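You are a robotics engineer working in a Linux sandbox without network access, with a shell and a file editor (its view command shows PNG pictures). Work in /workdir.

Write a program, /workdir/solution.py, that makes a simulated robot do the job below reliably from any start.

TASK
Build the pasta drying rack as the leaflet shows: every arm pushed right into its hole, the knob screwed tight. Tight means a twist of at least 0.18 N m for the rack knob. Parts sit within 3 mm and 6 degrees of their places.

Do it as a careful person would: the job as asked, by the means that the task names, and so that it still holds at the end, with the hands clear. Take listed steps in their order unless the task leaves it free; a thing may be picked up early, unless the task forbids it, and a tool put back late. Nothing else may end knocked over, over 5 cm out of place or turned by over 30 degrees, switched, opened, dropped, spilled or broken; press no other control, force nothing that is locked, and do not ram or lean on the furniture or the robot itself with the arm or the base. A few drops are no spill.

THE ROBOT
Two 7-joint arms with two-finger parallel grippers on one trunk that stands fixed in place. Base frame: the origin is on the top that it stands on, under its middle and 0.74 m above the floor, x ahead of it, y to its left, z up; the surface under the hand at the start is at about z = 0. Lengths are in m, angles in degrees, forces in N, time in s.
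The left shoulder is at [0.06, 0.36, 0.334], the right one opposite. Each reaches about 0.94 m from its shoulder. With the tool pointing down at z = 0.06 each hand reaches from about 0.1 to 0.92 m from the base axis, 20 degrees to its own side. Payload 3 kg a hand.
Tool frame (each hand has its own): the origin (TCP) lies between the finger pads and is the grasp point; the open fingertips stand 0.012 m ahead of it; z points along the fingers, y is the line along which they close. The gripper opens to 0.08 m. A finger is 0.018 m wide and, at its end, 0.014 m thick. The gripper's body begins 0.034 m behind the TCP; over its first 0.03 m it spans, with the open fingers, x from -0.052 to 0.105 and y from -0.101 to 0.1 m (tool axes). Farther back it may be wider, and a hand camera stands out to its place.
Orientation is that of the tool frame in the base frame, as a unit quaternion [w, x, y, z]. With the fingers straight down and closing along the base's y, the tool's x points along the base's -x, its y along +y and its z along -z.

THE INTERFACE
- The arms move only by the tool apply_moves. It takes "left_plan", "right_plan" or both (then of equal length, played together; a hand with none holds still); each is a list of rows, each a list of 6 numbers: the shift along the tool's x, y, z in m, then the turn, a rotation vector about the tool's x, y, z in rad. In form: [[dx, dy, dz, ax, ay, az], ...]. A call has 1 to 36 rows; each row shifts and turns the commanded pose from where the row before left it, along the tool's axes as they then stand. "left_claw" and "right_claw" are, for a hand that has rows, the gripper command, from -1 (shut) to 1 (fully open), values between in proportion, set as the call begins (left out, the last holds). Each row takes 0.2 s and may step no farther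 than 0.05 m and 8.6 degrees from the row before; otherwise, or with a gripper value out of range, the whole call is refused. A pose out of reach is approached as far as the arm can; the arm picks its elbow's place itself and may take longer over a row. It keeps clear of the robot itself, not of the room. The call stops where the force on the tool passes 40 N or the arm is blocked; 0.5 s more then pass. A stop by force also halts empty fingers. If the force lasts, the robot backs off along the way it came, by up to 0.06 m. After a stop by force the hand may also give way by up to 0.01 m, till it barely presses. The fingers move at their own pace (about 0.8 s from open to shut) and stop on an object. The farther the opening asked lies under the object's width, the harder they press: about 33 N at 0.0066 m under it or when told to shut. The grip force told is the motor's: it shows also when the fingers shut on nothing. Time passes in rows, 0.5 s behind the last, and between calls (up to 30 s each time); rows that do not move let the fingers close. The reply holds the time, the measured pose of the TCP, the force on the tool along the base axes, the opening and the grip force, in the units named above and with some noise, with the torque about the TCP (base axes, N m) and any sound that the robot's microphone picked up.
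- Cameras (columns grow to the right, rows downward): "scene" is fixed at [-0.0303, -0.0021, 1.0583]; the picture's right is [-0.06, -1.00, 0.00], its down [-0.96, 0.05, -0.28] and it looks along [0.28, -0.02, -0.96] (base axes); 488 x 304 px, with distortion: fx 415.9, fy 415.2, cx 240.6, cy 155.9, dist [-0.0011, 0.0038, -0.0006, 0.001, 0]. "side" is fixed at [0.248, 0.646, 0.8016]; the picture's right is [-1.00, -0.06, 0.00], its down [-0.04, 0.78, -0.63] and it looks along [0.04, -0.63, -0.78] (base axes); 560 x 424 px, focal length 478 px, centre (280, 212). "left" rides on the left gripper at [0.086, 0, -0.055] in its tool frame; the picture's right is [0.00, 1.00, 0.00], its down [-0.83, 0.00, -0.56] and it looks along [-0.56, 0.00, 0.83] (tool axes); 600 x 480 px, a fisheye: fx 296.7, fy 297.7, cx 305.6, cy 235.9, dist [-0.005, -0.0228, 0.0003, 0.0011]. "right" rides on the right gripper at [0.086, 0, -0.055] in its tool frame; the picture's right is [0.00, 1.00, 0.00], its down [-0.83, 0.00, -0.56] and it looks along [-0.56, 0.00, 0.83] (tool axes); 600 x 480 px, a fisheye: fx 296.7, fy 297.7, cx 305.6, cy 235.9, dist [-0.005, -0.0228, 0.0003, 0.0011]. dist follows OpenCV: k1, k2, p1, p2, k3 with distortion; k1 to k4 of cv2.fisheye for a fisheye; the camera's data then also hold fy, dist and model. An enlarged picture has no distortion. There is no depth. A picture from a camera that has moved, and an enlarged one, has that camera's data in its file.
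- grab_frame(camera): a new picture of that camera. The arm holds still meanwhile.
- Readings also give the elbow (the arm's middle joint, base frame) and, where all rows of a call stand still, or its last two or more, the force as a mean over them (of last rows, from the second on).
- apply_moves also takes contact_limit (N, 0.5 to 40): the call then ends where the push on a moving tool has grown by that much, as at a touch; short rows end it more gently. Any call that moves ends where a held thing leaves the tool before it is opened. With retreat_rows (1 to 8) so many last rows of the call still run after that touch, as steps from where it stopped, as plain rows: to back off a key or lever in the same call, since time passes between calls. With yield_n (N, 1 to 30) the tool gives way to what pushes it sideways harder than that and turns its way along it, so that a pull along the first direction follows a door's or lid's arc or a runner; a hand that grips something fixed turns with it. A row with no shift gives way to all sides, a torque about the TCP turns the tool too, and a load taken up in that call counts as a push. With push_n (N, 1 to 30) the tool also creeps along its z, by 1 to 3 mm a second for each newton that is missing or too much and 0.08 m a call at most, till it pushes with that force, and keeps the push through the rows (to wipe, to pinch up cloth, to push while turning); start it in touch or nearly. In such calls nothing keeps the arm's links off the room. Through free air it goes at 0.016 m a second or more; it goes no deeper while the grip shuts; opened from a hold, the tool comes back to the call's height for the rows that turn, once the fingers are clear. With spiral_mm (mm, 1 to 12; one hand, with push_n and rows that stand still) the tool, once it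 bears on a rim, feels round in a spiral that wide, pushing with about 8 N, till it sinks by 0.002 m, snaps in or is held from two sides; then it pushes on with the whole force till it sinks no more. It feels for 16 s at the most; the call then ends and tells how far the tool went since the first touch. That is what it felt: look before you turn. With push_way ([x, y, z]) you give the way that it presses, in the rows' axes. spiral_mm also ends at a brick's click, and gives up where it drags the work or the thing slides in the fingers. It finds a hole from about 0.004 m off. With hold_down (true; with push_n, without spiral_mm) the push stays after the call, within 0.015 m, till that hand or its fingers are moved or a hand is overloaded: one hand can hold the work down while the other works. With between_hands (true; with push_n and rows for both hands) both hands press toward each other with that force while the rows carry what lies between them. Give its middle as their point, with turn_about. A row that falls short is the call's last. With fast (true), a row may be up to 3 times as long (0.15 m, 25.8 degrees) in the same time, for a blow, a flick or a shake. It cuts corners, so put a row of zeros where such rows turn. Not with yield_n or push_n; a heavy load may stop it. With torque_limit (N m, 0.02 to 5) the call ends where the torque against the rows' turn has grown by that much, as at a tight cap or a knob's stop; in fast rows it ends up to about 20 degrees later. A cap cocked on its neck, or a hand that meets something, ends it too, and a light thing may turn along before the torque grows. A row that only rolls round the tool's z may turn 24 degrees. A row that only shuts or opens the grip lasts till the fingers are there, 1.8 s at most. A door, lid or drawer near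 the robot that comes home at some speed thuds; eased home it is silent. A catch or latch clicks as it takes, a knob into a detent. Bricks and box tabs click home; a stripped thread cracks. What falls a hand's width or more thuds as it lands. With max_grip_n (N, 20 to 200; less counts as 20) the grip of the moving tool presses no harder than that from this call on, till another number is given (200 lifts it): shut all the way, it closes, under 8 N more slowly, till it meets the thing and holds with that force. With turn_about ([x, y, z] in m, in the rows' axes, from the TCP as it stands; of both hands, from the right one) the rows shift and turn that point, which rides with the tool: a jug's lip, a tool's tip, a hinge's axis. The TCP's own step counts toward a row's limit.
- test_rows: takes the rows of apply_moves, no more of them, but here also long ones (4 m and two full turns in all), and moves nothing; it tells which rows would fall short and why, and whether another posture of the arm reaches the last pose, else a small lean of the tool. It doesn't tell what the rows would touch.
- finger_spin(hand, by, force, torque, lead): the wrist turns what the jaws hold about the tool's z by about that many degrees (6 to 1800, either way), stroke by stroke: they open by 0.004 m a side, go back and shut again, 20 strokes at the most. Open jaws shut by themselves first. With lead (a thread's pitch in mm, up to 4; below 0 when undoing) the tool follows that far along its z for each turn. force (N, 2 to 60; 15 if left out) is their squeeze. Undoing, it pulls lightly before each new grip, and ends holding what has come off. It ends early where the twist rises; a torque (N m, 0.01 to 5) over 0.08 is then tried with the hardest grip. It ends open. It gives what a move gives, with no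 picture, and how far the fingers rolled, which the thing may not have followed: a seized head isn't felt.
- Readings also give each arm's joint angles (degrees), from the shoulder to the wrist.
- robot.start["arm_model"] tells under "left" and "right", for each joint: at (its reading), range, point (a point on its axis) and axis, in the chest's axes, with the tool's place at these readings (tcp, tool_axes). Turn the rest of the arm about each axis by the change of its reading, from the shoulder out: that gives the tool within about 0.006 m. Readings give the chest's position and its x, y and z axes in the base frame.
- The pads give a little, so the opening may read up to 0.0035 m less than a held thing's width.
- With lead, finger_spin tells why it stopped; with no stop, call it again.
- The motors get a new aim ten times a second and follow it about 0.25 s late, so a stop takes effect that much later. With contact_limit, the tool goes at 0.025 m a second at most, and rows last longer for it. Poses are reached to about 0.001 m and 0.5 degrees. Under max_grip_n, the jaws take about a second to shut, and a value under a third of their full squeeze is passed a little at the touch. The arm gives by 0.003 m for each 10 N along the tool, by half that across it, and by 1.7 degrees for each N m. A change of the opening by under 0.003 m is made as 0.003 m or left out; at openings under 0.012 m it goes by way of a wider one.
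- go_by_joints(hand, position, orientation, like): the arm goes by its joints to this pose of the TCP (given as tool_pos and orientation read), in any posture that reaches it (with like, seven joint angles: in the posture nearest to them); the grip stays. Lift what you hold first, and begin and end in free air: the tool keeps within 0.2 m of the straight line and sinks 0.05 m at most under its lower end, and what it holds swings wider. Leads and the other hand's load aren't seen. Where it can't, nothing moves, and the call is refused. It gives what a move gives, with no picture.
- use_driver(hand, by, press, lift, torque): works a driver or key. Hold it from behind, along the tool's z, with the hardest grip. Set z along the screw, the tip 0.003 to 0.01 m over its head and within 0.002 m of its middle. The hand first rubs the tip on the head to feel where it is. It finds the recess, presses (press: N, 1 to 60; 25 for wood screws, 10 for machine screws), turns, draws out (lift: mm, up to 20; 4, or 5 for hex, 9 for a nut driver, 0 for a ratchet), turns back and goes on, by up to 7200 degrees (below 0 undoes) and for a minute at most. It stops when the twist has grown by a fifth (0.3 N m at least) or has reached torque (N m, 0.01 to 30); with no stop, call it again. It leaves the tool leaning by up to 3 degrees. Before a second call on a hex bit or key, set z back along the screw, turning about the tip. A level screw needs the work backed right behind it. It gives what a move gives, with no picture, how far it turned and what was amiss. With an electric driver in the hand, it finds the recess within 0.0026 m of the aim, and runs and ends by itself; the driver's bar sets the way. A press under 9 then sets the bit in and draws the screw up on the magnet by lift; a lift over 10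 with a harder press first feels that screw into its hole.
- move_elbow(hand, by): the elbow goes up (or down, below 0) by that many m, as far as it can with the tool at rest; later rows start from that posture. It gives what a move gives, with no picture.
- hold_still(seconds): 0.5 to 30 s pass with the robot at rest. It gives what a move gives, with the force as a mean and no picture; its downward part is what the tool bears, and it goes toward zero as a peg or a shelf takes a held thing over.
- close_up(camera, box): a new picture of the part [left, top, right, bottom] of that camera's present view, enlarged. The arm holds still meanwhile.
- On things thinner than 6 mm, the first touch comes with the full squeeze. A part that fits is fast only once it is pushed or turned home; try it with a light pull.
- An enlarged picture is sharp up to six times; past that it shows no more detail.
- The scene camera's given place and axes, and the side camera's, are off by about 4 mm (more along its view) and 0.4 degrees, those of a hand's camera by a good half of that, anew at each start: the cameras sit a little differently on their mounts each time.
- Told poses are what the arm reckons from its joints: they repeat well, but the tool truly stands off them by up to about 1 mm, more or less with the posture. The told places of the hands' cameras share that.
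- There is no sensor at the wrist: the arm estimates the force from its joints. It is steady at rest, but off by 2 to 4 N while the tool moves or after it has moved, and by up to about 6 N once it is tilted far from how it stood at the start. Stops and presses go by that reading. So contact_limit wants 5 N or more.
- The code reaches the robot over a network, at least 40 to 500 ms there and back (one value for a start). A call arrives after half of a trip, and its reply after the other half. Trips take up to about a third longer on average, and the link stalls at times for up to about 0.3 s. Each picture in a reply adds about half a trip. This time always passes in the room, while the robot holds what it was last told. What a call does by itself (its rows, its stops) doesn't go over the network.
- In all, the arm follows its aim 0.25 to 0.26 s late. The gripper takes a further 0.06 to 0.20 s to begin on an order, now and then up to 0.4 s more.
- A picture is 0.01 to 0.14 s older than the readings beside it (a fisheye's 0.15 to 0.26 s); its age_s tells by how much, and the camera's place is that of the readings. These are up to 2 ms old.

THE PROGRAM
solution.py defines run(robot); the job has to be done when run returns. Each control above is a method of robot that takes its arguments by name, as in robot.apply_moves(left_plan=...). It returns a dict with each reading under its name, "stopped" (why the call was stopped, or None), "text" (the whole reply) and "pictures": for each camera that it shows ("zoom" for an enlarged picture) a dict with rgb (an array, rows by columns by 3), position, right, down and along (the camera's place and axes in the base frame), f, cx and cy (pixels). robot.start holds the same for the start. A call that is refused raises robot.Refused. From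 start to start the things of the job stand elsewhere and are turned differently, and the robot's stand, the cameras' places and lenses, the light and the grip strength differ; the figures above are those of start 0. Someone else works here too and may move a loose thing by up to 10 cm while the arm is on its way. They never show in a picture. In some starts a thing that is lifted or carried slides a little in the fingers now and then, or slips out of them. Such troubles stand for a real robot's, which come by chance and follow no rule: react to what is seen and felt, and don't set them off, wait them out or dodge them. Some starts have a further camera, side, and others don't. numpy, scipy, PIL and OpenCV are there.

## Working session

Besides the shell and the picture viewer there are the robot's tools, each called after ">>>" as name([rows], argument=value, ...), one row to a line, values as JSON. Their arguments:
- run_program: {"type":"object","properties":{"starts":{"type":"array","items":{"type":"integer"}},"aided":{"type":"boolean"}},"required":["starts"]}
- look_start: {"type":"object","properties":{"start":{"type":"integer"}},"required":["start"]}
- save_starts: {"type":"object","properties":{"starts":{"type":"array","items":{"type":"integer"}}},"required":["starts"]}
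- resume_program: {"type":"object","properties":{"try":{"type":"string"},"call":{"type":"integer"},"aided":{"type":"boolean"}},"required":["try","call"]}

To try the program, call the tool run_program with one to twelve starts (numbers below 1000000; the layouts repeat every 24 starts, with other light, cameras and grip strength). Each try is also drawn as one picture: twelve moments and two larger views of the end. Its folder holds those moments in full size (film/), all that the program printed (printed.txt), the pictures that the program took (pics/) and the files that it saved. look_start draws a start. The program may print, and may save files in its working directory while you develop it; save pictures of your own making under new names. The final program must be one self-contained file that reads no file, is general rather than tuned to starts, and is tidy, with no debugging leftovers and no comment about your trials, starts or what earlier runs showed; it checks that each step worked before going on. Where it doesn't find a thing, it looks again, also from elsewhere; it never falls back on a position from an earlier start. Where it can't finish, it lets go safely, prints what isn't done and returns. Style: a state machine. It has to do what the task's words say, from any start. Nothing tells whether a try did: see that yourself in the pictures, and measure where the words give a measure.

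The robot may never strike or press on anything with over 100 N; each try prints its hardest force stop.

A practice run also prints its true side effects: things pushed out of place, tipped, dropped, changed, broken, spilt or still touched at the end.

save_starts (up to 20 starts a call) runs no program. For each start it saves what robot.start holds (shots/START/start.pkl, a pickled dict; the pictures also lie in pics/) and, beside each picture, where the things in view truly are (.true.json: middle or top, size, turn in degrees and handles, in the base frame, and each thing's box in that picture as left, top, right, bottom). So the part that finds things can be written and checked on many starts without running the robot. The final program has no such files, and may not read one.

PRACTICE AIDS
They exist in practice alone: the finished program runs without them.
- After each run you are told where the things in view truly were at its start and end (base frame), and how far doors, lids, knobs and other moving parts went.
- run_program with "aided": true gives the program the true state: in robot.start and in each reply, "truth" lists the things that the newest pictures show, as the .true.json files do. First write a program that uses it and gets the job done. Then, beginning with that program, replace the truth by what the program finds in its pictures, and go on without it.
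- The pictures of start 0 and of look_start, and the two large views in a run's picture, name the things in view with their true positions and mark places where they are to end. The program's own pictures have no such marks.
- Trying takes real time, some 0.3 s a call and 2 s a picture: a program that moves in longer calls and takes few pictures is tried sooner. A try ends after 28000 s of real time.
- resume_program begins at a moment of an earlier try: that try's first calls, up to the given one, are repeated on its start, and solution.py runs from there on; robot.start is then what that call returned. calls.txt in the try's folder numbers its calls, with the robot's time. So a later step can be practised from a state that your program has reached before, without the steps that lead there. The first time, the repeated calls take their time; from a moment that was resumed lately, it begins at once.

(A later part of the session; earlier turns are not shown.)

```bash
cd /workdir && cat src/52_plan.py src/46_kit.py src/30_space.py
```

```text
# ---------------------------------------------------------------- planning approaches


class Way:
    """An approach at a fixed orientation: the tool passes the leads (offsets from the goal) and ends at the goal.

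    Fine holds the spheres of the fingers and their load, which may pass closer to things than the hand's body.
    """

    def __init__(self, goal, leads, fine, cost=0.0, grip=None):
        self.goal, self.leads, self.fine, self.cost, self.grip = goal, leads, fine, cost, grip

    def poses(self):
        return [self.goal.shifted(lead) for lead in self.leads]

    def points(self):
        """Places of the tool from the goal outward."""
        corners = [np.zeros(3)] + self.leads[::-1]
        steps = [np.linspace(a, b, 4)[1:] for a, b in zip(corners, corners[1:])]
        return self.goal.p + np.vstack([corners[0]] + steps)


class Reach:
    """A way that a hand can go, with its posture at the way's beginning; the score tells how easily."""

    def __init__(self, hand, way, posture, score):
        self.hand, self.way, self.posture, self.score = hand, way, posture, score


def best(reaches):
    return max(filter(None, reaches), key=lambda reach: reach.score, default=None)


def ease(gap):
    """The worth of a gap to the obstacles: 1 when it is ample, and below 0 when it is a last resort."""
    return np.interp(gap, (LEAST_GAP, 0.008, 0.03), (-0.6, 0.27, 1))


def plan(hand, space, ways, costs, rng, posture):
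    """The best of the ways for the arm of this space, if it can go any, near the given posture."""
    R, points, cost = np.array([way.goal.R for way in ways]), np.array([way.points() for way in ways]), np.array(costs)

    def gap(solids, spheres):
        centres = points[:, :, None] + np.einsum("nij,nkj->nki", R, spheres[..., :3])[:, None]
        return (solids.distance(centres) - spheres[:, None, :, 3]).min((1, 2))

    arm = space.arm
    body, fine = np.array([arm.hand] * len(ways)), np.array([way.fine for way in ways])
    gaps = np.min([gap(space.obstacles, body), 5 * gap(space.obstacles, fine) + 0.01,
                   guarded(gap(space.other + arm.foot, np.hstack([body, fine])))], axis=0)
    hope = ease(gaps) - cost
    order = [k for k in np.argsort(-hope, kind="stable") if gaps[k] > LEAST_GAP]
    found = None
    for first in range(0, len(order), 16):
        batch = np.repeat(order[first:first + 16], 12 if len(order) > 4 else 40)
        seeds = arm.seeds(points[batch, 0], rng)
        for _ in range(3):
            if found and found.score > hope[order[first]] - 0.15:
                return found
            paths, reached = arm.follow(R[batch], points[batch], seeds)
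            if not reached.any():
                break
            batch, paths = batch[reached], paths[reached]
            clear = np.minimum(gaps[batch], space.clearance(paths[:, ::3].reshape(-1, 7)).reshape(len(batch), -1).min(1))
            score = ease(clear) - cost[batch] - arm.strain(paths).max(1) - 0.03 * np.linalg.norm(paths[:, -1] - posture, axis=1)
            k = np.argmax(np.where(clear > LEAST_GAP, score, -np.inf))
            if clear[k] > LEAST_GAP:
                found = best([found, Reach(hand, ways[batch[k]], paths[k, -1], score[k])])
            parents = np.repeat(np.argsort(-score)[:8], 8)
            batch, seeds = batch[parents], paths[parents, 0] + rng.normal(size=(len(parents), 7)) * 0.3
    return found


def load_spheres(kind, grip):
    """Spheres round the fingers, a little open, and round the part that they hold."""
    return np.vstack([finger_spheres(kind.opening), Part(kind, grip).spheres()])


def end_grip(kind, spin, lean):
    """Where a round part sits in the tool when it is taken from its top, the tool leaning from its axis."""
    height = kind.grip_height if abs(lean) < np.pi / 2 else -0.004
    return pointing_down(height * UP, spin, lean).inverse()


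def side_grip(shift, lean):
    """Where an arm sits in the tool, its z toward the camera, when it is taken that far along it from its middle."""
    return Pose(-shift * np.array([1, 0, 0]) + 0.004 * UP, axes(heading(0), -UP)).turned((0, lean, 0), 0.004 * UP)


def grasp(part, grip, cost=0.0):
    """The way to take a part with this grip."""
    goal = part.pose * grip.inverse()
    return Way(goal, [-0.075 * goal.z], finger_spheres(part.kind.opening), cost, grip)


def round_grasps(part, leans):
    return [grasp(part, end_grip(part.kind, spin, lean), 0.7 * abs(lean))
            for lean in leans for spin in np.arange(24) * np.pi / 12]


def turning_grasps(part, lean):
    """Ways to take a part that is on its side or its head, the tool leaning so far from its axis."""
    upward = Part(part.kind, Pose(part.pose.p, axes(part.pose.z, UP + 0.01 * heading(0))))
    ways = [grasp(upward, end_grip(part.kind, spin, lean)) for spin in np.arange(24) * np.pi / 12]
    return [way for way in ways if abs(way.goal.y[2]) < 0.2 and way.goal.z[2] < -0.5]


def arm_grasps(part, grips):
    """Ways to take a lying arm, from either end, with each (grip, cost); off the ground, with the fingertips."""
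    shallower = 0.0035 * (part.pose.p[2] < 0.019) * UP
    return [grasp(Part(ARM, Pose(part.pose.p, axes(end * part.pose.z, UP))), grip.shifted(shallower), cost)
            for end in (-1, 1) for grip, cost in grips]


def arm_grips(shifts, leans):
    return [(side_grip(shift, np.radians(lean)), 8 * abs(shift) + 0.012 * abs(lean)) for shift in shifts for lean in leans]


ARM_GRIPS = arm_grips((0, -0.018, 0.018), (0, -20, 20))
AWKWARD_ARM_GRIPS = arm_grips((0, -0.03, 0.03, -0.055, 0.055), (0, 20, -20, -35, -50))


def settings(held, spot):
    """Ways to put the held part down on a spot: upright or nearly so, but flat if it is an arm or is held head down."""
    wanted, ways = np.pi / 2 * (held.kind is ARM or held.pose.z[2] > 0), []
    spheres = load_spheres(held.kind, held.pose)
    for lean in np.radians(np.arange(-50, 31, 5)):
        tool = pointing_down(spot, 0, lean)
        miss = abs(Part(held.kind, tool * held.pose).tilt - wanted)
        if miss < 0.4:
            lowest = (tool(spheres[:, :3])[:, 2] - spheres[:, 3]).min()
            tool = tool.shifted((0.005 - lowest) * UP - flat(tool.R @ held.pose.p))
            goals = [tool.turned(spin * UP, spot) for spin in np.arange(12) * np.pi / 6]
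            ways += [Way(goal, [-0.075 * goal.z], finger_spheres(held.kind.opening), 3 * miss) for goal in goals]
    return ways


def sight(goal, target, seen_at):
    """The lead from which the target is seen at this place in the tool frame."""
    return target - goal(seen_at)


def insertions(rack, hole, grips):
    """Ways to bring an arm in front of its hole; they begin above and aside, where the hub is in view."""
    seat, ways = rack.arm(hole), []
    for grip, cost in grips:
        goal = seat * grip.inverse()
        before = (HOLE_DEPTH + 0.004) * seat.z
        for side in (-1, 1):
            leads = [before + 0.13 * UP + side * 0.06 * seat.y, before + 0.04 * UP, before]
            ways.append(Way(goal, leads, load_spheres(ARM, grip), cost, grip))
    return ways


def pushings(arm):
    """Ways to push an arm to this pose, with the side of the shut fingers on its end."""
    ways = []
    for lean in np.radians([0, 20, 40]):
        for side in (0, np.pi):
            goal = pointing_down(arm(ARM.half * UP), bearing(-arm.z) + side, lean * np.cos(side))
            goal = goal * Pose((0.009 * np.cos(side), 0, -0.005 - 0.007 * lean))
            before = (HOLE_DEPTH + 0.002) * arm.z
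            ways.append(Way(goal, [before - 0.06 * goal.z, before], finger_spheres(0), lean / 2))
    return ways


def threadings(rack, grip):
    """Ways to lower the next part of the stack onto the post, as far as the hand can go with it."""
    kind, seat, ways = STACK[rack.height], rack.seat(rack.height), []
    for spin in np.arange(0, 2 * np.pi, np.pi / (2 if kind in HUBS else 12)):
        goal = seat.turned(spin * UP) * grip.inverse()
        goal = goal.shifted(max(0, STUD_TOP - 0.03 - goal.p[2]) * UP)
        above = (STUD_TOP + 0.005 + kind.half - (goal * grip).p[2]) * UP
        view = sight(goal, rack.pose(POST_TOP * UP), 0.09 * UP)
        ways.append(Way(goal, [view, above], finger_spheres(kind.opening), 0.0, grip))
    return ways


def overlooks(spot, solids, rng):
    """Ways to hold the camera well above a spot, looking down at it past the solids."""
    ways, round_about = [], spot + np.vstack([ring(0.05, 0, 6)[0], ring(0.12, 0, 12)[0]])
    for facing in np.arange(8) * np.pi / 4:
        for back in (-0.12, 0.0, 0.12):
            goal = pointing_down(spot + 0.37 * UP + (0.05 - back) * heading(facing), facing, 2.3 * back - 0.5)
            hidden = solids.blocks(round_about, goal((0.086, 0, -0.055))).mean()
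            ways.append(Way(goal, [], finger_spheres(0.08), 2 * abs(back) + 2 * hidden + rng.uniform(0, 0.2)))
    return ways


def stand_views(rack, facings):
    """Ways to hold the hand over the post, its camera turned to one of the facings; the first is preferred."""
    return [Way(pointing_down(rack.pose.p + SAFE_HEIGHT * UP, facing), [], finger_spheres(0.08), abs(wrap(facing - facings[0])) / 2)
            for facing in facings]


def arm_views(rack, holes, aside):
    """Ways to look down on the arms of these holes, best from outside them or so far aside from there."""
    middle = np.mean([rack.arm(hole).p for hole in holes], axis=0)
    inward = bearing(rack.pose.p - middle) + aside
    return [Way(pointing_down(flat(middle) + SAFE_HEIGHT * UP, inward + turn), [], finger_spheres(0.08), abs(turn) / 2)
            for turn in np.radians([0, -30, 30, -60, 60, -90, 90])]
# ---------------------------------------------------------------- the kit


class Kind:
    """A kind of part: its shape, the height along its axis where it is best gripped, and its side holes' twist."""

    def __init__(self, name, shape, grip_height=0.0, twist=None):
        self.name, self.shape, self.grip_height, self.twist = name, shape, grip_height, twist
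        self.rough = shape if twist is None else PLAIN_HUB
        self.radius, self.half = shape.radius, shape.top
        self.opening = min(2 * self.radius + 0.016, 0.08)


PLAIN_HUB = hub_shape()
GREEN, WHITE, RED = HUBS = [Kind(f"{colour} hub", hub_shape(twist), 0.009, twist) for colour, twist in
                            (("green", 0.0), ("white", np.radians(30)), ("red", np.radians(60)))]
SPACER = Kind("spacer", spacer_shape(), 0.011)
KNOB = Kind("knob", knob_shape(), 0.008)
ARM, ARM_FROM_TIP = Kind("arm", dowel_shape()), dowel_shape(DOWEL_LENGTH / 2)
STAND, ROUND_STAND = stand_shape(), stand_shape(post=False)
POST = Kind("stand", Shape([[(0, 0.2), (POST_SIDE / 2, 0.2), (POST_SIDE / 2, POST_TOP), (0, POST_TOP)]]), 0.262)
STACK = [GREEN, SPACER, WHITE, SPACER, RED, KNOB]
SEATED = HUB_RADIUS - HOLE_DEPTH + DOWEL_LENGTH / 2


class Part:
    """A part and where it is; its z is its axis."""

    def __init__(self, kind, pose, quality=1.0, handy=False):
        self.kind, self.pose, self.quality = kind, pose, quality
        self.handy = handy  # whether it is known to lie where it can be taken when its turn comes

    def solids(self):
        if self.kind is ARM:
            reach = (ARM.half - 0.003) * self.pose.z
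            return Obstacles(rods=[(self.pose.p - reach, self.pose.p + reach, ARM.radius)])
        return Obstacles(drums=[(self.pose, self.kind.radius, self.kind.half)])

    def spheres(self):
        """Spheres (x, y, z, radius) that cover the part."""
        kind = self.kind
        if kind is ARM:
            points, radius = np.linspace(-1, 1, 13)[:, None] * (kind.half - 0.004) * UP, 0.0075
        else:
            radius = min(kind.half, 0.011)
            points = np.vstack([ring(kind.radius - radius, z, 6)[0] for z in {radius - kind.half, kind.half - radius}])
        return np.column_stack([self.pose(points), np.full(len(points), radius)])

    def extent(self, margin=0.0):
        """Points that span the part."""
        spheres = self.spheres()
        return np.vstack([ball(sphere[:3], sphere[3] + margin) for sphere in spheres])

    def overlaps(self, other):
        """Whether the two are at one place as seen from above; arms may lie across each other."""
        if self.kind is other.kind is ARM and abs(self.pose.z @ other.pose.z) < 0.98:
            return False
        spheres = self.spheres()
        points = spheres[:, :3] + (other.pose.p[2] - self.pose.p[2]) * UP
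        return bool((other.solids().distance(points) < spheres[:, 3] - 0.004).any())

    @property
    def tilt(self):
        return between(self.pose.z, UP)


class Rack:
    """The stand with so many parts of the stack on its post, and the holes (level, number) that have their arms."""

    def __init__(self, pose, height=0, filled=()):
        self.pose, self.height, self.filled = pose, height, set(filled)
        self.bearing = 0.0  # of the post's sides, as last seen
        self.proud = {}  # by hole, the pose to which an arm has yet to be pushed
        self.tight = False

    def seat(self, level):
        below = sum(2 * kind.half for kind in STACK[:level])
        return self.pose * Pose((SEAT_HEIGHT + below + STACK[level].half) * UP)

    def arm(self, hole, hub=None):
        """The pose of the arm in a hole, its z outward, with the hub at its seat or where it was seen."""
        level, number = hole
        outward = heading(STACK[level].twist + number * np.pi / 2)
        return (hub or self.seat(level)) * Pose(SEATED * outward, axes(outward, UP))

    def holes(self, below=len(STACK)):
        return [(level, number) for level in range(below) if STACK[level] in HUBS for number in range(4)]

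    def open_holes(self):
        return [hole for hole in self.holes(self.height) if hole not in self.filled]

    def before(self, level):
        """The rack as it will be when that level is to go on."""
        return Rack(self.pose, level, self.holes(level))

    def extent(self):
        """Points that span the stand."""
        return self.pose(np.vstack([ring(BASE_RADIUS + 0.012, BASE_HEIGHT / 2, 12)[0], ball(STUD_TOP * UP, 0.012)]))

    def needs(self):
        return STACK[self.height:] + [ARM] * (len(self.holes()) - len(self.filled))

    def faults(self):
        """What keeps the rack from being finished, in words."""
        lacking = [f"{count} x {name} not fitted" for name, count in Counter(kind.name for kind in self.needs()).items()]
        return lacking + ["an arm is not right in"] * bool(self.proud) + ["the knob is not tight"] * (not self.tight)

    def solids(self, bare=False, leave_out=None):
        """The rack's solids, or all the space where it may be; bare leaves out the stand itself."""
        pose, solids = self.pose, Obstacles()
        if pose is None:
            return Obstacles(boxes=[(Pose((0.4, 0, 0)), np.array([0.23, 0.6, STUD_TOP]))])
        if not bare:
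            solids = Obstacles(rods=[(pose(SEAT_HEIGHT * UP), pose((STUD_TOP - 0.005) * UP), 0.005)], drums=[
                (pose * Pose(BASE_HEIGHT / 2 * UP), BASE_RADIUS, BASE_HEIGHT / 2),
                (pose * Pose(SEAT_HEIGHT / 2 * UP), 0.018, SEAT_HEIGHT / 2)])
        for level in set(range(self.height)) - {leave_out}:
            solids += Part(STACK[level], self.seat(level)).solids()
        for hole in self.filled - {leave_out}:
            solids += Part(ARM, self.arm(hole).shifted(-0.002 * UP)).solids()
        return solids
# ---------------------------------------------------------------- obstacles and paths


class Obstacles:
    """Solids to keep clear of: rods (capsules), upright drums, boxes and the far sides of planes."""

    def __init__(self, rods=(), drums=(), boxes=(), planes=()):
        self.rods, self.drums, self.boxes, self.planes = list(rods), list(drums), list(boxes), list(planes)

    def __add__(self, other):
        return Obstacles(self.rods + other.rods, self.drums + other.drums,
                         self.boxes + other.boxes, self.planes + other.planes)

    def distance(self, points):
        """Distance from each point to the nearest solid."""
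        shape, points = points.shape[:-1], points.reshape(-1, 3)
        best = np.full(len(points), 1.0)
        if self.rods:
            start, end, radius = (np.array(column) for column in zip(*self.rods))
            span = end - start
            length2 = (span ** 2).sum(1) + 1e-12
            ahead = points @ span.T - (start * span).sum(1)
            share = np.clip(ahead / length2, 0, 1)
            apart2 = (points ** 2).sum(1)[:, None] - 2 * points @ start.T + (start ** 2).sum(1)
            best = (np.sqrt(np.maximum(apart2 - 2 * share * ahead + share ** 2 * length2, 0)) - radius).min(1)
        for pose, radius, half in self.drums:
            local = (points - pose.p) @ pose.R
            best = np.minimum(best, _outside(np.column_stack([np.hypot(*local.T[:2]) - radius, abs(local[:, 2]) - half])))
        for pose, half in self.boxes:
            best = np.minimum(best, _outside(abs((points - pose.p) @ pose.R) - half))
        for normal, level in self.planes:
            best = np.minimum(best, points @ normal - level)
        return best.reshape(shape)

    def blocks(self, points, eye):
        """Which of the points a solid hides from the eye."""
        left = np.linalg.norm(eye - points, axis=1)
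        way = (eye - points) / left[:, None]
        gone, hidden = np.full(len(points), 0.002), np.zeros(len(points), bool)
        while (open_ := ~hidden & (gone < left - 0.012)).any():
            gap = self.distance(points[open_] + way[open_] * gone[open_, None])
            hidden[open_] = gap < 0
            gone[open_] += np.maximum(gap, 0.003)
        return hidden


def _outside(excess):
    return np.linalg.norm(np.maximum(excess, 0), axis=1) + np.minimum(excess.max(1), 0)


# The robot's camera pole: its foot, its clamp, the pole and its head.
POLE = Obstacles(drums=[(Pose(0.03 * UP), 0.052, 0.03)], boxes=[(Pose(0.085 * UP), np.array([0.08, 0.03, 0.03]))],
                 rods=[(0.1 * UP, np.array([-0.16, 0, 0.8]), 0.021), ((-0.12, 0, 0.85), (-0.12, 0, 0.85), 0.09)])


def guarded(gap):
    """What a gap between two parts of the robot counts for: it stalls when they come within about 0.03 m."""
    return np.interp(gap, (0, 0.022, 0.032, 0.045, 1), (-0.018, LEAST_GAP, 0.005, 0.03, 1))


class Space:
    """Tells how freely one arm stands among the obstacles and the other arm, and finds joint paths through them."""

    LINK_MARGIN = 0.008

    def __init__(self, arm, obstacles, other, extra=np.zeros((0, 4))):
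        self.arm, self.obstacles, self.other, self.extra = arm, obstacles, other, extra
        count = len(arm.link)
        link = np.concatenate([arm.link, np.full(len(arm.hand) + len(extra), 7)])
        self.moving = link > 1
        self.margin = np.where(np.arange(len(link)) < count, self.LINK_MARGIN, 0.0)
        self.pairs = np.nonzero(((link[:, None] >= 5) & (link[None] <= 2))
                                | ((link[:, None] == 7) & (link[None] <= 4)))

    def clearance(self, q):
        """Least gap of each posture to the obstacles and to the robot itself."""
        centres, radii = self.arm.spheres(q, self.extra)
        outer = self.obstacles.distance(centres[:, self.moving]) - (radii + self.margin)[self.moving]
        other = self.other.distance(centres[:, self.moving]) - radii[self.moving]
        a, b = self.pairs
        own = np.linalg.norm(centres[:, a] - centres[:, b], axis=2) - radii[a] - radii[b]
        return np.minimum(outer.min(1), guarded(np.minimum(other.min(1), own.min(1))))

    def passable(self, a, b, gap):
        """Whether the straight joint move keeps the gap, or near its ends as much as they have."""
        count = int(np.abs(b - a) @ [0.6, 0.6, 0.5, 0.5, 0.3, 0.3, 0.12] / 0.012) + 2
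        path = np.linspace(a, b, count)
        clear = self.clearance(path)
        travelled = 0.002 * np.arange(count)
        needed = np.minimum(gap, np.minimum(clear[0] + travelled, clear[-1] + travelled[::-1]) - 0.003)
        return bool((clear >= needed).all())

    def route(self, start, goal, rng, gap, rounds=60):
        """Postures to pass on the way to the goal (the last of them), or None."""
        if self.passable(start, goal, gap):
            return [goal]
        trees = ([[start]], [[goal]])
        for branches in trees:
            end = branches[0][0]
            here = self.arm.forward(end)
            for height in (0.06, 0.14, max(0.2, SAFE_HEIGHT - here.p[2])):
                raised, reached = self.arm.solve(here.shifted(height * UP), branches[-1][-1])
                if not reached[0] or not self.passable(branches[-1][-1], raised[0], gap):
                    break
                branches.append(branches[-1] + [raised[0]])
        for k in range(rounds):
            branches, others = trees[k % 2], trees[1 - k % 2]
            for other in self._nearest(others, branches[-1][-1]):
                if self.passable(branches[-1][-1], other[-1], gap):
                    path = branches[-1] + other[::-1]
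                    return self._shortened(path[::-1] if k % 2 else path, gap)
            self._branch_out(others, (start + goal) / 2 if k % 3 else self.arm.easy, rng, gap)
        return None

    @staticmethod
    def _nearest(branches, q):
        return sorted(branches, key=lambda path: np.linalg.norm(path[-1] - q))[:2] + branches[-1:]

    def _branch_out(self, branches, middle, rng, gap):
        """Adds a path that ends in a free posture near the middle, or else in a freer one beside an end."""
        for centre, spread in ((middle, rng.uniform(0.2, 0.8)), (rng.choice([path[-1] for path in branches]), 0.12)):
            samples = np.clip(centre + spread * rng.normal(size=(24, 7)), self.arm.low + 0.1, self.arm.high - 0.1)
            sample = samples[np.argmax(self.clearance(samples))]
            for path in self._nearest(branches, sample):
                if self.clearance(sample)[0] > gap and self.passable(path[-1], sample, gap):
                    branches.append(path + [sample])
                    return

    def _shortened(self, path, gap):
        out, at = [], 0
        while at < len(path) - 1:
            at = next((k for k in range(len(path) - 1, at + 1, -1) if self.passable(path[at], path[k], gap)), at + 1)
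            out.append(path[at])
        return out
```

```bash
cd /workdir && cat src/42_shape.py src/44_fit.py src/48_find.py
```

```text
# ---------------------------------------------------------------- shapes


def ring(radius, height, count):
    """Points round the z axis, with their outward directions."""
    angle = (np.arange(count) + 0.5) * 2 * np.pi / count
    outward = np.column_stack([np.cos(angle), np.sin(angle), np.zeros(count)])
    return radius * outward + height * UP, outward


def crease(points, tangents, face, other_face=None):
    """Points of an edge with its direction and the normals of the faces that meet there."""
    return np.stack(np.broadcast_arrays(points, tangents, face, face if other_face is None else other_face), 1)


def straight(a, b, face, other_face=None):
    count = int(np.clip(np.linalg.norm(b - a) / 0.0012, 3, 24))
    return crease(a + (b - a) * np.linspace(0.1, 0.9, count)[:, None], unit(b - a), face, other_face)


def square(side, height, face):
    corners = [side / 2 ** 0.5 * heading(np.pi / 4 + k * np.pi / 2) + height * UP for k in range(5)]
    return np.vstack([straight(a, b, face) for a, b in zip(corners, corners[1:])])


class Shape:
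    """A turned solid. Skins are lines of (radius, height) from the bottom up, and marks are further edges.

    Soft marks, and corners at the heights in 'rounded', show only where they bound the view.
    """

    def __init__(self, skins, marks=(), soft=(), rounded=(), solid=None, step=0.003):
        self.solid = np.array(solid or skins[0], float)
        self.radius = self.solid[:, 0].max()
        self.bottom, self.top = self.solid[0, 1], self.solid[-1, 1]
        creases, sides = [*marks, *soft], []
        sharp = [np.full(len(mark), k < len(marks)) for k, mark in enumerate(creases)]
        for skin in map(np.array, skins):
            spans = np.diff(skin, axis=0)
            normals = unit(spans[:, ::-1] * (1, -1))
            for (radius, height), a, b in zip(skin[1:], normals, normals[1:]):
                points, out = ring(radius, height, int(np.clip(2 * np.pi * radius / step, 24, 72)))
                creases.append(crease(points, np.cross(UP, out), a[0] * out + a[1] * UP, b[0] * out + b[1] * UP))
                sharp.append(np.full(len(points), height not in rounded))
            for start, span, normal in zip(skin, spans, normals):
                count = int(np.clip(np.linalg.norm(span) / step * 1.5, 1, 40))
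                if normal[0] > 0.1:
                    sides += [(*(start + span * (k + 0.5) / count), *normal) for k in range(count)]
        self.creases, self.sharp, self.sides = np.vstack(creases), np.concatenate(sharp), np.array(sides)

    def outline(self, eye):
        """The points and directions of the edges that are seen from the eye, all in the shape's frame."""
        points, tangents, faces = self.creases[:, 0], self.creases[:, 1], self.creases[:, 2:]
        facing = np.einsum("nkj,nj->nk", faces, unit(eye - points))
        shown = np.where(self.sharp, facing.max(1) > 0.08, facing.prod(1) < 0)
        points, tangents = [points[shown]], [tangents[shown]]
        radius, height, out, up = self.sides.T
        cosine = (out * radius + up * (height - eye[2])) / (out * np.hypot(eye[0], eye[1]) + 1e-12)
        radius, height, out, up, cosine = np.array([radius, height, out, up, cosine])[:, np.abs(cosine) < 0.98, None]
        for side in (-1, 1):
            angle = bearing(eye) + side * np.arccos(cosine)
            outward = np.hstack([np.cos(angle), np.sin(angle), 0 * angle])
            points.append(radius * outward + height * UP)
            tangents.append(out * UP - up * outward)
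        points, tangents = np.vstack(points), np.vstack(tangents)
        way = unit(eye - points)
        ray = points[:, None] + way[:, None] * np.geomspace(0.002, self.top - self.bottom, 24)[:, None]
        bulk = np.interp(ray[..., 2], self.solid[:, 1], self.solid[:, 0], left=0, right=0)
        free = (np.hypot(ray[..., 0], ray[..., 1]) >= bulk - 0.0004).all(1) & (np.abs((way * tangents).sum(1)) < 0.97)
        return points[free], tangents[free]


def bevelled(r, h, low, high):
    """The skin of a cylinder with a bevel at each end."""
    return [(0, -h), (r - low, -h), (r, low - h), (r, h - high), (r - high, h), (0, h)]


def side_hole(angle):
    """The rim of a hub's side hole."""
    across, height, _ = ring(HOLE_RIM, 0, 28)[0].T
    depth = np.sqrt(HUB_RADIUS ** 2 - across ** 2)
    turn = rot(angle * UP).T
    points = np.column_stack([depth, across, height]) @ turn
    tangents = unit(np.column_stack([across * height / depth, -height, across])) @ turn
    return crease(points, tangents, unit(points * (1, 1, 0)))


def hub_shape(twist=None, square_hole=True):
    """A hub, with its square hole along the axes and its side holes at a twist to it; without a twist, plain."""
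    r, h, marks = HUB_RADIUS, HUB_HEIGHT / 2, []
    if twist is not None:
        marks = [side_hole(twist + k * np.pi / 2) for k in range(4)] + [square(HUB_SQUARE, h, UP)] * square_hole
    return Shape([bevelled(r, h, 0.0008, 0.003)], marks, rounded=[-h, 0.0008 - h])


def stand_shape(post=True):
    body = [(0, 0), (BASE_RADIUS, 0), (BASE_RADIUS, BASE_HEIGHT - 0.0025), (BASE_RADIUS - 0.002, BASE_HEIGHT),
            (0.0199, BASE_HEIGHT), (0.016, SEAT_HEIGHT), (0.005, SEAT_HEIGHT)]
    stud = [(0.004, POST_TOP), (0.004, STUD_TOP - 0.0014), (0.003, STUD_TOP), (0, STUD_TOP)]
    edges = []
    for angle in np.arange(4) * np.pi / 2:
        for side in (-1, 1):
            corner = POST_SIDE / 2 * heading(angle) + side * (POST_SIDE / 2 - POST_BEVEL) * heading(angle + np.pi / 2)
            edges.append(straight(corner + (SEAT_HEIGHT + 0.04) * UP, corner + POST_TOP * UP,
                                  heading(angle), heading(angle + side * np.pi / 4)))
    return Shape([body, stud], soft=edges * post, solid=body + [(0.005, POST_TOP)] + stud)


def spacer_shape():
    r, h, b = SPACER_RADIUS, SPACER_HEIGHT / 2, SPACER_BORE
    bores = [crease(points, np.cross(UP, out), side * UP) for side in (-1, 1)
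             for points, out in (ring(b + 0.001, side * h, 24), ring(b, side * (h - 0.001), 24))]
    return Shape([bevelled(r, h, 0.0007, 0.0007)], bores, rounded=[0.0007 - h, h - 0.0007], step=0.002)


def dowel_shape(middle=0.0):
    skin = np.array(bevelled(DOWEL_RADIUS, DOWEL_LENGTH / 2, 0.0015, 0.0015)) + (0, middle)
    return Shape([skin], rounded=skin[2:4, 1])


def knob_shape():
    r, h = KNOB_RADIUS, KNOB_HEIGHT / 2
    skin = [(0, -h), (0.014, -h), (0.014, -0.005), (r, 0), (r, 0.011), (0.012, h), (0, h)]
    return Shape([skin], rounded=[0, 0.011], step=0.002)
# ---------------------------------------------------------------- fitting shapes to pictures


class Trace:
    """A shape's outline in one picture, and how it moves with small shifts and turns along the given axes."""

    def __init__(self, picture, shape, pose, along, others):
        points, tangents = shape.outline(pose.inverse()(picture.frame.p))
        points, tangents = pose(points), tangents @ pose.R.T
        self.total = len(points)
        seen = picture.shows(points, others)
        points, tangents = points[seen], tangents[seen]
        self.picture, self.points, self.pixels = picture, points, picture.project(points)
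        slope = np.stack([picture.project(points + step) - self.pixels for step in 1e-5 * np.eye(3)], -1) / 1e-5
        self.normals = unit(np.einsum("nij,nj->ni", slope, tangents)[:, ::-1] * (1, -1) + 1e-12)
        lever = np.stack([np.cross(axis, points - pose.p) for axis in along.T], -1)
        self.motion = np.concatenate([slope @ along, slope @ lever], 2)
        self.across = np.einsum("ni,nik->nk", self.normals, self.motion)


class Fit:
    """Finds the pose of a shape near a guess; spread is the guess's doubt in shift and turn along the axes."""

    def __init__(self, pictures, shape, guess, spread, along=None, others=None):
        self.pictures, self.shape, self.others = pictures, shape, others
        self.guess = self.pose = guess
        self.spread = np.maximum(spread, 1e-6)
        self.along = np.eye(3) if along is None else along
        self.quality = self.ends = self.seen = 0.0
        self.covariance = np.diag(self.spread ** 2)

    def _traces(self):
        traces = [Trace(picture, self.shape, self.pose, self.along, self.others) for picture in self.pictures]
        return [trace for trace in traces if len(trace.points) >= 8]

    def offset(self):
        return np.concatenate([(self.pose.p - self.guess.p) @ self.along, rotvec(self.pose.R @ self.guess.R.T) @ self.along])

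    def _step(self, step):
        self.pose = self.pose.turned(self.along @ step[3:]).shifted(self.along @ step[:3])

    def search(self, count=1500):
        """A population of poses climbs onto the edges, first blurred and then ever sharper."""
        rng = np.random.default_rng(0)
        for doubt in (1.0, 0.3):
            traces = self._traces()
            if not traces:
                break
            motion = np.vstack([trace.across for trace in traces])
            stiffness = motion.T @ motion / len(motion)
            reach = doubt * np.sqrt(np.trace(stiffness * np.outer(self.spread, self.spread)))
            offset, steps = self.offset(), rng.normal(size=(count, 6)) * self.spread * doubt
            steps[0] = 0
            for blur in [b for b in (8, 8, 5, 5, 3) if b < reach / 3] + [3, 2, 2, 1.3]:
                score = np.hstack([self._support(trace, steps, blur) for trace in traces]).mean(1)
                score -= 0.004 * (((steps + offset) / self.spread) ** 2).sum(1)
                best = steps[np.argsort(-score)[:count // 12]]
                jitter = np.linalg.cholesky(np.linalg.inv(4 * stiffness / blur ** 2 + np.diag(4 / self.spread ** 2)))
                steps = np.vstack([best, np.repeat(best, 11, 0) + rng.normal(size=(11 * len(best), 6)) @ jitter.T])
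            self._step(best[0])
        return self.refine()

    @staticmethod
    def _support(trace, steps, blur):
        some = slice(None, None, len(trace.points) // 120 + 1)
        pixels = trace.pixels[some] + (steps @ trace.motion[some].reshape(-1, 6).T).reshape(len(steps), -1, 2)
        return trace.picture.edges.support(pixels, trace.normals[some], blur)

    def refine(self):
        """Draws the outline onto the nearest edges; quality is the share of it that then lies on one."""
        for reach in (4, 3, 2, 2):
            traces = self._traces()
            if not traces:
                self.quality = self.ends = self.seen = 0.0
                break
            found = [trace.picture.edges.nearest(trace.pixels, trace.normals, reach) for trace in traces]
            miss, clear = np.hstack(found)
            motion, step = np.vstack([trace.across for trace in traces]), np.zeros(6)
            for _ in range(4):
                weight = clear / (1 + ((miss - motion @ step) / (0.4 * reach)) ** 2) ** 2 / 2
                matrix = motion.T @ (motion * weight[:, None]) + np.diag(self.spread ** -2.0)
                step = np.linalg.solve(matrix, motion.T @ (weight * miss) - self.offset() / self.spread ** 2)
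            self._step(step)
            hits = clear / (1 + ((miss - motion @ step) / 1.5) ** 4)
            height = (np.vstack([trace.points for trace in traces]) - self.pose.p) @ self.pose.z
            self.quality = float(hits.mean())
            self.ends = min(np.mean(hits[end]) if end.any() else 0.0
                            for end in (height < self.shape.bottom + 0.002, height > self.shape.top - 0.002))
            self.seen = max(len(trace.points) / trace.total for trace in traces)
            self.covariance = np.linalg.inv(matrix)
        return self

    def rate(self, blur=1.3):
        """How well the outline lies on edges just as it stands."""
        traces = self._traces()
        return float(np.hstack([self._support(t, np.zeros((1, 6)), blur) for t in traces]).mean()) if traces else 0.0


def best_spin(fits, shape):
    """The bearing of a shape with four like sides that suits best where these fits have found its round form."""
    def rate(angle):
        return sum(Fit(fit.pictures, shape, spun(fit.pose, angle), np.zeros(6), others=fit.others).rate(2) for fit in fits)

    return max(np.radians(np.arange(0, 90, 2.5)), key=rate)


def spun(pose, angle):
    """The pose turned about its own axis, so that its x has this bearing."""
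    return Pose(pose.p, axes(pose.z, heading(angle)))


def square_bearing(fits, shape):
    """How a shape with four like sides is turned, from fits of its round form in several views."""
    rough, doubt = best_spin(fits, shape), (0.0003, 0.0003, 0.0003, 0.001, 0.001, 0.05)
    fits = [Fit(fit.pictures, shape, spun(fit.pose, rough), doubt, others=fit.others).refine() for fit in fits]
    return rough + np.average([fit.offset()[5] for fit in fits], weights=[1 / fit.covariance[5, 5] for fit in fits])


def mount_error(fits):
    """The error of a hand camera's mount, from free fits of the stand, which truly stands upright on the table."""
    rows = [np.eye(6, 8) / np.array([0.0015, 0.0015, 0.005, 0.004, 0.004, 0.004])[:, None]]
    misses = [np.zeros(6)]
    for fit in fits:
        camera = fit.pictures[0].frame
        lever = np.cross(camera.R.T, fit.pose.p - camera.p).T
        effect = np.block([[camera.R, lever], [np.zeros((3, 3)), camera.R]])[:5]
        arm_error = effect @ np.diag([0.0003 ** 2] * 3 + [0.0008 ** 2] * 3) @ effect.T
        weight = np.linalg.inv(np.linalg.cholesky(fit.covariance[:5, :5] + arm_error))
        rows.append(weight @ np.hstack([effect, -np.eye(5, 2)]))
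        misses.append(-weight @ np.concatenate([fit.pose.p - flat(fits[0].pose.p), np.cross(UP, fit.pose.z)[:2]]))
    error = np.linalg.lstsq(np.vstack(rows), np.concatenate(misses), rcond=None)[0]
    return Pose(error[:3], rot(error[3:6]))
# ---------------------------------------------------------------- finding things


def level_grid(low, high, pitch, height):
    """Points in a level plane; rows run along y and columns along x."""
    x, y = np.meshgrid(np.arange(low[0], high[0], pitch), np.arange(low[1], high[1], pitch))
    return np.dstack([x, y, np.full_like(x, height)])


def warmth(rgb):
    """How far a colour is from blue toward red, whatever its brightness; wood is warm."""
    return np.log((rgb[..., 0] + 4.0) / (rgb[..., 2] + 4.0))


def greenness(rgb):
    return np.log((rgb[..., 1] + 4.0) / (rgb[..., 0] + 4.0))


def colours_at(picture, points):
    return sample(picture.rgb, np.clip(picture.project(points), 0, picture.size - 1)[None])[0]


def find_leaflet(pictures):
    """The pose of the leaflet's middle, its z up the slope, where a pale sheet of its size best stands out."""
    slope, rng = axes(np.cos(LEAFLET_LEAN) * heading(0) + np.sin(LEAFLET_LEAN) * UP, heading(0)), np.random.default_rng(0)
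    sides = np.repeat([(0, 1, 0), (0, -1, 0), (0, 0, 1), (0, 0, -1)], 10, 0)
    border = (sides + np.tile(np.linspace(-0.9, 0.9, 10), 4)[:, None] * sides[:, [0, 2, 1]]) * LEAFLET_SIZE / 2
    middle = slope[:, 2] * LEAFLET_SIZE[2] / 2
    pale = [np.log(smooth(picture.rgb.min(2).astype(np.float32), 1) + 4) for picture in pictures]
    feet = level_grid((0.35, -0.5), (0.7, 0.5), 0.012, 0.0).reshape(-1, 3)  # x, y and turn
    for margin in (0.02, 0.015, 0.01, 0.007, 0.005):
        turns, contrast = rot(feet[:, 2:] * UP).transpose(0, 2, 1), 0
        inner, outer = ((middle + (border + e * sides) @ slope.T) @ turns + feet[:, None] * (1, 1, 0) for e in (-margin, margin))
        for picture, image in zip(pictures, pale):
            step = sample(image, picture.project(inner)) - sample(image, picture.project(outer))
            contrast += (np.clip(step, -0.4, 0.4) * picture.frames(outer)).mean(1)
        likeliest = feet[np.argsort(-contrast)[:100]]
        feet = np.repeat(likeliest, 20, 0) + margin * rng.normal(size=(2000, 3)) * (0.5, 0.5, 2)
    return Pose(flat(likeliest[0]), rot(likeliest[0, 2] * UP)) * Pose(middle, slope)


def table_edge(pictures, outward, distances, sideways, hiding):
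    """How far in this direction the warm tabletop ends."""
    grid = distances[:, None, None] * outward + sideways[:, None] * np.cross(UP, outward)
    steps, count = 0, 10
    for picture in pictures:
        seen = picture.shows(grid.reshape(-1, 3), hiding).reshape(grid.shape[:2])
        tone = warmth(sample(smooth(picture.rgb.astype(np.float32), 1), picture.project(grid)))
        steps += (np.clip(tone[:-4] - tone[4:], -0.15, 0.15) * (seen[:-4] & seen[4:])).sum(1)
        count += (seen[:-4] & seen[4:]).sum(1)
    return float(distances[2 + np.argmax(np.convolve(steps / count, (1, 2, 3, 2, 1), "same"))])


class Room:
    """The tabletop's extent, and the walls and the leaflet that stand where it ends."""

    def __init__(self, pictures):
        self.leaflet = find_leaflet(pictures)
        easel = Obstacles(boxes=[(self.leaflet * Pose((0.1, 0, 0)), LEAFLET_SIZE / 2 + (0.102, 0.005, 0.003))])
        outward, across = np.arange(0.4, 1.1, 0.005), np.arange(-0.5, 0.5, 0.01)
        self.front = table_edge(pictures, heading(0), outward[30:], across, easel)
        along = np.arange(0.2, self.front, 0.01)
        self.left = table_edge(pictures[:1], heading(np.pi / 2), outward, -along, easel)
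        self.right = -table_edge(pictures[1:], heading(-np.pi / 2), outward, along, easel)
        self.solids = Obstacles(planes=[(UP, 0.0), (-heading(0), -self.front), (heading(np.pi / 2), self.right)])
        self.solids += self._overhang(0.25, 0.72) + self._overhang(0.12, 0.58) + easel + POLE

    def _overhang(self, depth, height):
        """Space by the front wall that is kept free for a shelf."""
        return Obstacles(boxes=[(Pose((self.front, 0, height + 0.5)), np.array([depth, 2, 0.5]))])

    def holds(self, points):
        """Which of the points lie over the open table."""
        return self.solids.distance(points * (1, 1, 0) + 0.02 * UP) > 0.005


class Overhead:
    """A picture redrawn as the table would look from straight above, in which shapes are sought by their outlines."""

    HEIGHT = 0.022

    def __init__(self, picture, room, pitch=0.001):
        self.picture, self.pitch = picture, pitch
        coarse = level_grid((-0.15, -1.0), (0.8, 0.8), 0.01, self.HEIGHT).reshape(-1, 3)
        coarse = coarse[room.holds(coarse) & (unit(picture.frame.p - coarse)[:, 2] > 0.6)]
        coarse = coarse[picture.shows(coarse)]
        self.empty = len(coarse) < 10
        if self.empty:
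            return
        low = coarse.min(0)[:2] - 0.02
        self.grid = level_grid(low, coarse.max(0)[:2] + 0.02, pitch, self.HEIGHT)
        marks = np.zeros(self.grid.shape[:2], np.uint8)
        marks[tuple(np.round((coarse[:, :2] - low) / pitch).astype(int).T[::-1])] = 1
        self.seen = (cv2.dilate(marks, np.ones((int(0.011 / pitch) + 1,) * 2)) > 0) & picture.frames(self.grid)
        self.rgb = sample(smooth(picture.rgb.astype(np.float32), 0.6), picture.project(self.grid))
        field = Edges(self.rgb, 0.9).field(1.5) * self.seen[..., None]
        self.field = field / np.maximum(np.linalg.norm(field, axis=2, keepdims=True), 1)

    def guesses(self, shape, rests, count, least=0.25):
        """The likeliest poses of a shape that lies in one of these ways."""
        if self.empty:
            return []
        scores, heights = [], []
        for rest in rests:
            points, tangents = shape.outline(rest.inverse()(5 * UP + 0.01))
            points, tangents = rest(points), tangents @ rest.R.T
            low = points[:, 2] < rest.p[2] + 0.03
            points, normals = points[low], doubled(unit(np.cross(tangents[low], UP)[:, :2]))
            cells = np.round(points[:, 1::-1] / self.pitch).astype(int)
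            half = np.abs(cells).max(0)
            kernel = np.zeros((*(2 * half + 1), 2), np.float32)
            np.add.at(kernel, tuple((cells + half).T), normals / len(points))
            scores.append(sum(cv2.filter2D(self.field[..., k], -1, kernel[..., k], borderType=cv2.BORDER_CONSTANT)
                              for k in range(2)))
            heights.append(points[:, 2].mean())
        which, best = np.argmax(scores, 0), np.max(scores, 0) * self.seen
        peak = (best >= cv2.dilate(best, np.ones((17, 17)))) & (best > least)
        eye, out = self.picture.frame.p, []
        for row, column in np.argwhere(peak)[np.argsort(-best[peak])][:count]:
            k = which[row, column]
            place = eye + (self.grid[row, column] - eye) * (eye[2] - heights[k]) / (eye[2] - self.HEIGHT)
            out.append((best[row, column], rests[k].shifted(flat(place))))
        return out


def leaning(height, tilt, count, period=2 * np.pi):
    """Poses at this height whose axes lean by the tilt, all round."""
    return [Pose(height * UP, rot(tilt * heading(angle))) for angle in np.arange(count) * period / count]


# How the parts usually lie: kind, resting poses, doubt along the part's own axes, and guesses to try in a picture.
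USUAL_RESTS = [
    (WHITE, leaning(0.017, 0, 1), (0.004, 0.004, 0.005, 0.12, 0.12, 0), 4),
    (SPACER, leaning(0.015, 0, 1) + leaning(0.017, 0.45, 8), (0.004, 0.004, 0.005, 0.15, 0.15, 0), 4),
    (KNOB, leaning(0.021, 0, 1), (0.004, 0.004, 0.005, 0.05, 0.05, 0), 3),
    (ARM, [Pose(0.02 * UP, axes(heading(angle), UP)) for angle in np.arange(45) * np.pi / 45],
     (0.007, 0.005, 0.007, 0.03, 0.02, 0), 12),
]
# How they may lie after a fall.
ODD_RESTS = [
    (WHITE, leaning(0.017, np.pi, 1), (0.004, 0.004, 0.005, 0.15, 0.15, 0), 3),
    (WHITE, leaning(0.022, 0.4, 8), (0.004, 0.004, 0.006, 0.15, 0.15, 0), 3),
    (WHITE, leaning(0.031, np.pi / 2, 24), (0.005, 0.005, 0.005, 0.1, 0.1, 0), 3),
    (SPACER, leaning(0.018, np.pi / 2, 12, np.pi), (0.005, 0.005, 0.005, 0.15, 0.15, 0), 5),
    (KNOB, leaning(0.021, np.pi, 1), (0.004, 0.004, 0.005, 0.1, 0.1, 0), 3),
    (KNOB, leaning(0.019, np.pi / 2, 24), (0.005, 0.005, 0.005, 0.15, 0.15, 0), 5),
    (ARM, [Pose(0.011 * UP, pose.R) for pose in USUAL_RESTS[-1][1]], (0.009, 0.007, 0.009, 0.04, 0.1, 0), 12),
]


def kind_by_colour(picture, kind, pose):
    """Tells the hubs apart by their rims, which have no glare, and the other parts from what is not of wood."""
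    if kind in HUBS:
        shade = np.median(greenness(colours_at(picture, pose(ring(kind.radius - 0.002, kind.half - 0.0015, 32)[0]))))
        return GREEN if shade > 0.08 else RED if shade < -0.65 else WHITE
    inside = np.vstack([ring(0.65 * kind.radius, z, 8)[0] for z in np.linspace(-0.85, 0.85, 9) * kind.half])
    return kind if np.percentile(warmth(colours_at(picture, pose(inside))), 20) > 0.45 else None


def find_parts(picture, room, rests):
    """The parts that lie wholly in the picture; the same one may be found more than once."""
    overhead, parts = Overhead(picture, room), []
    for kind, poses, spread, count in rests:
        for score, guess in overhead.guesses(kind.rough, poses, count):
            fit = Fit([picture], kind.rough, guess, spread, guess.R).search(480)
            if fit.quality > 0.58 and fit.seen > 0.92 and (kind is not ARM or fit.ends > 0.25):
                if found := kind_by_colour(picture, kind, fit.pose):
                    parts.append(Part(found, fit.pose, fit.quality + score / 2))
    return parts
```

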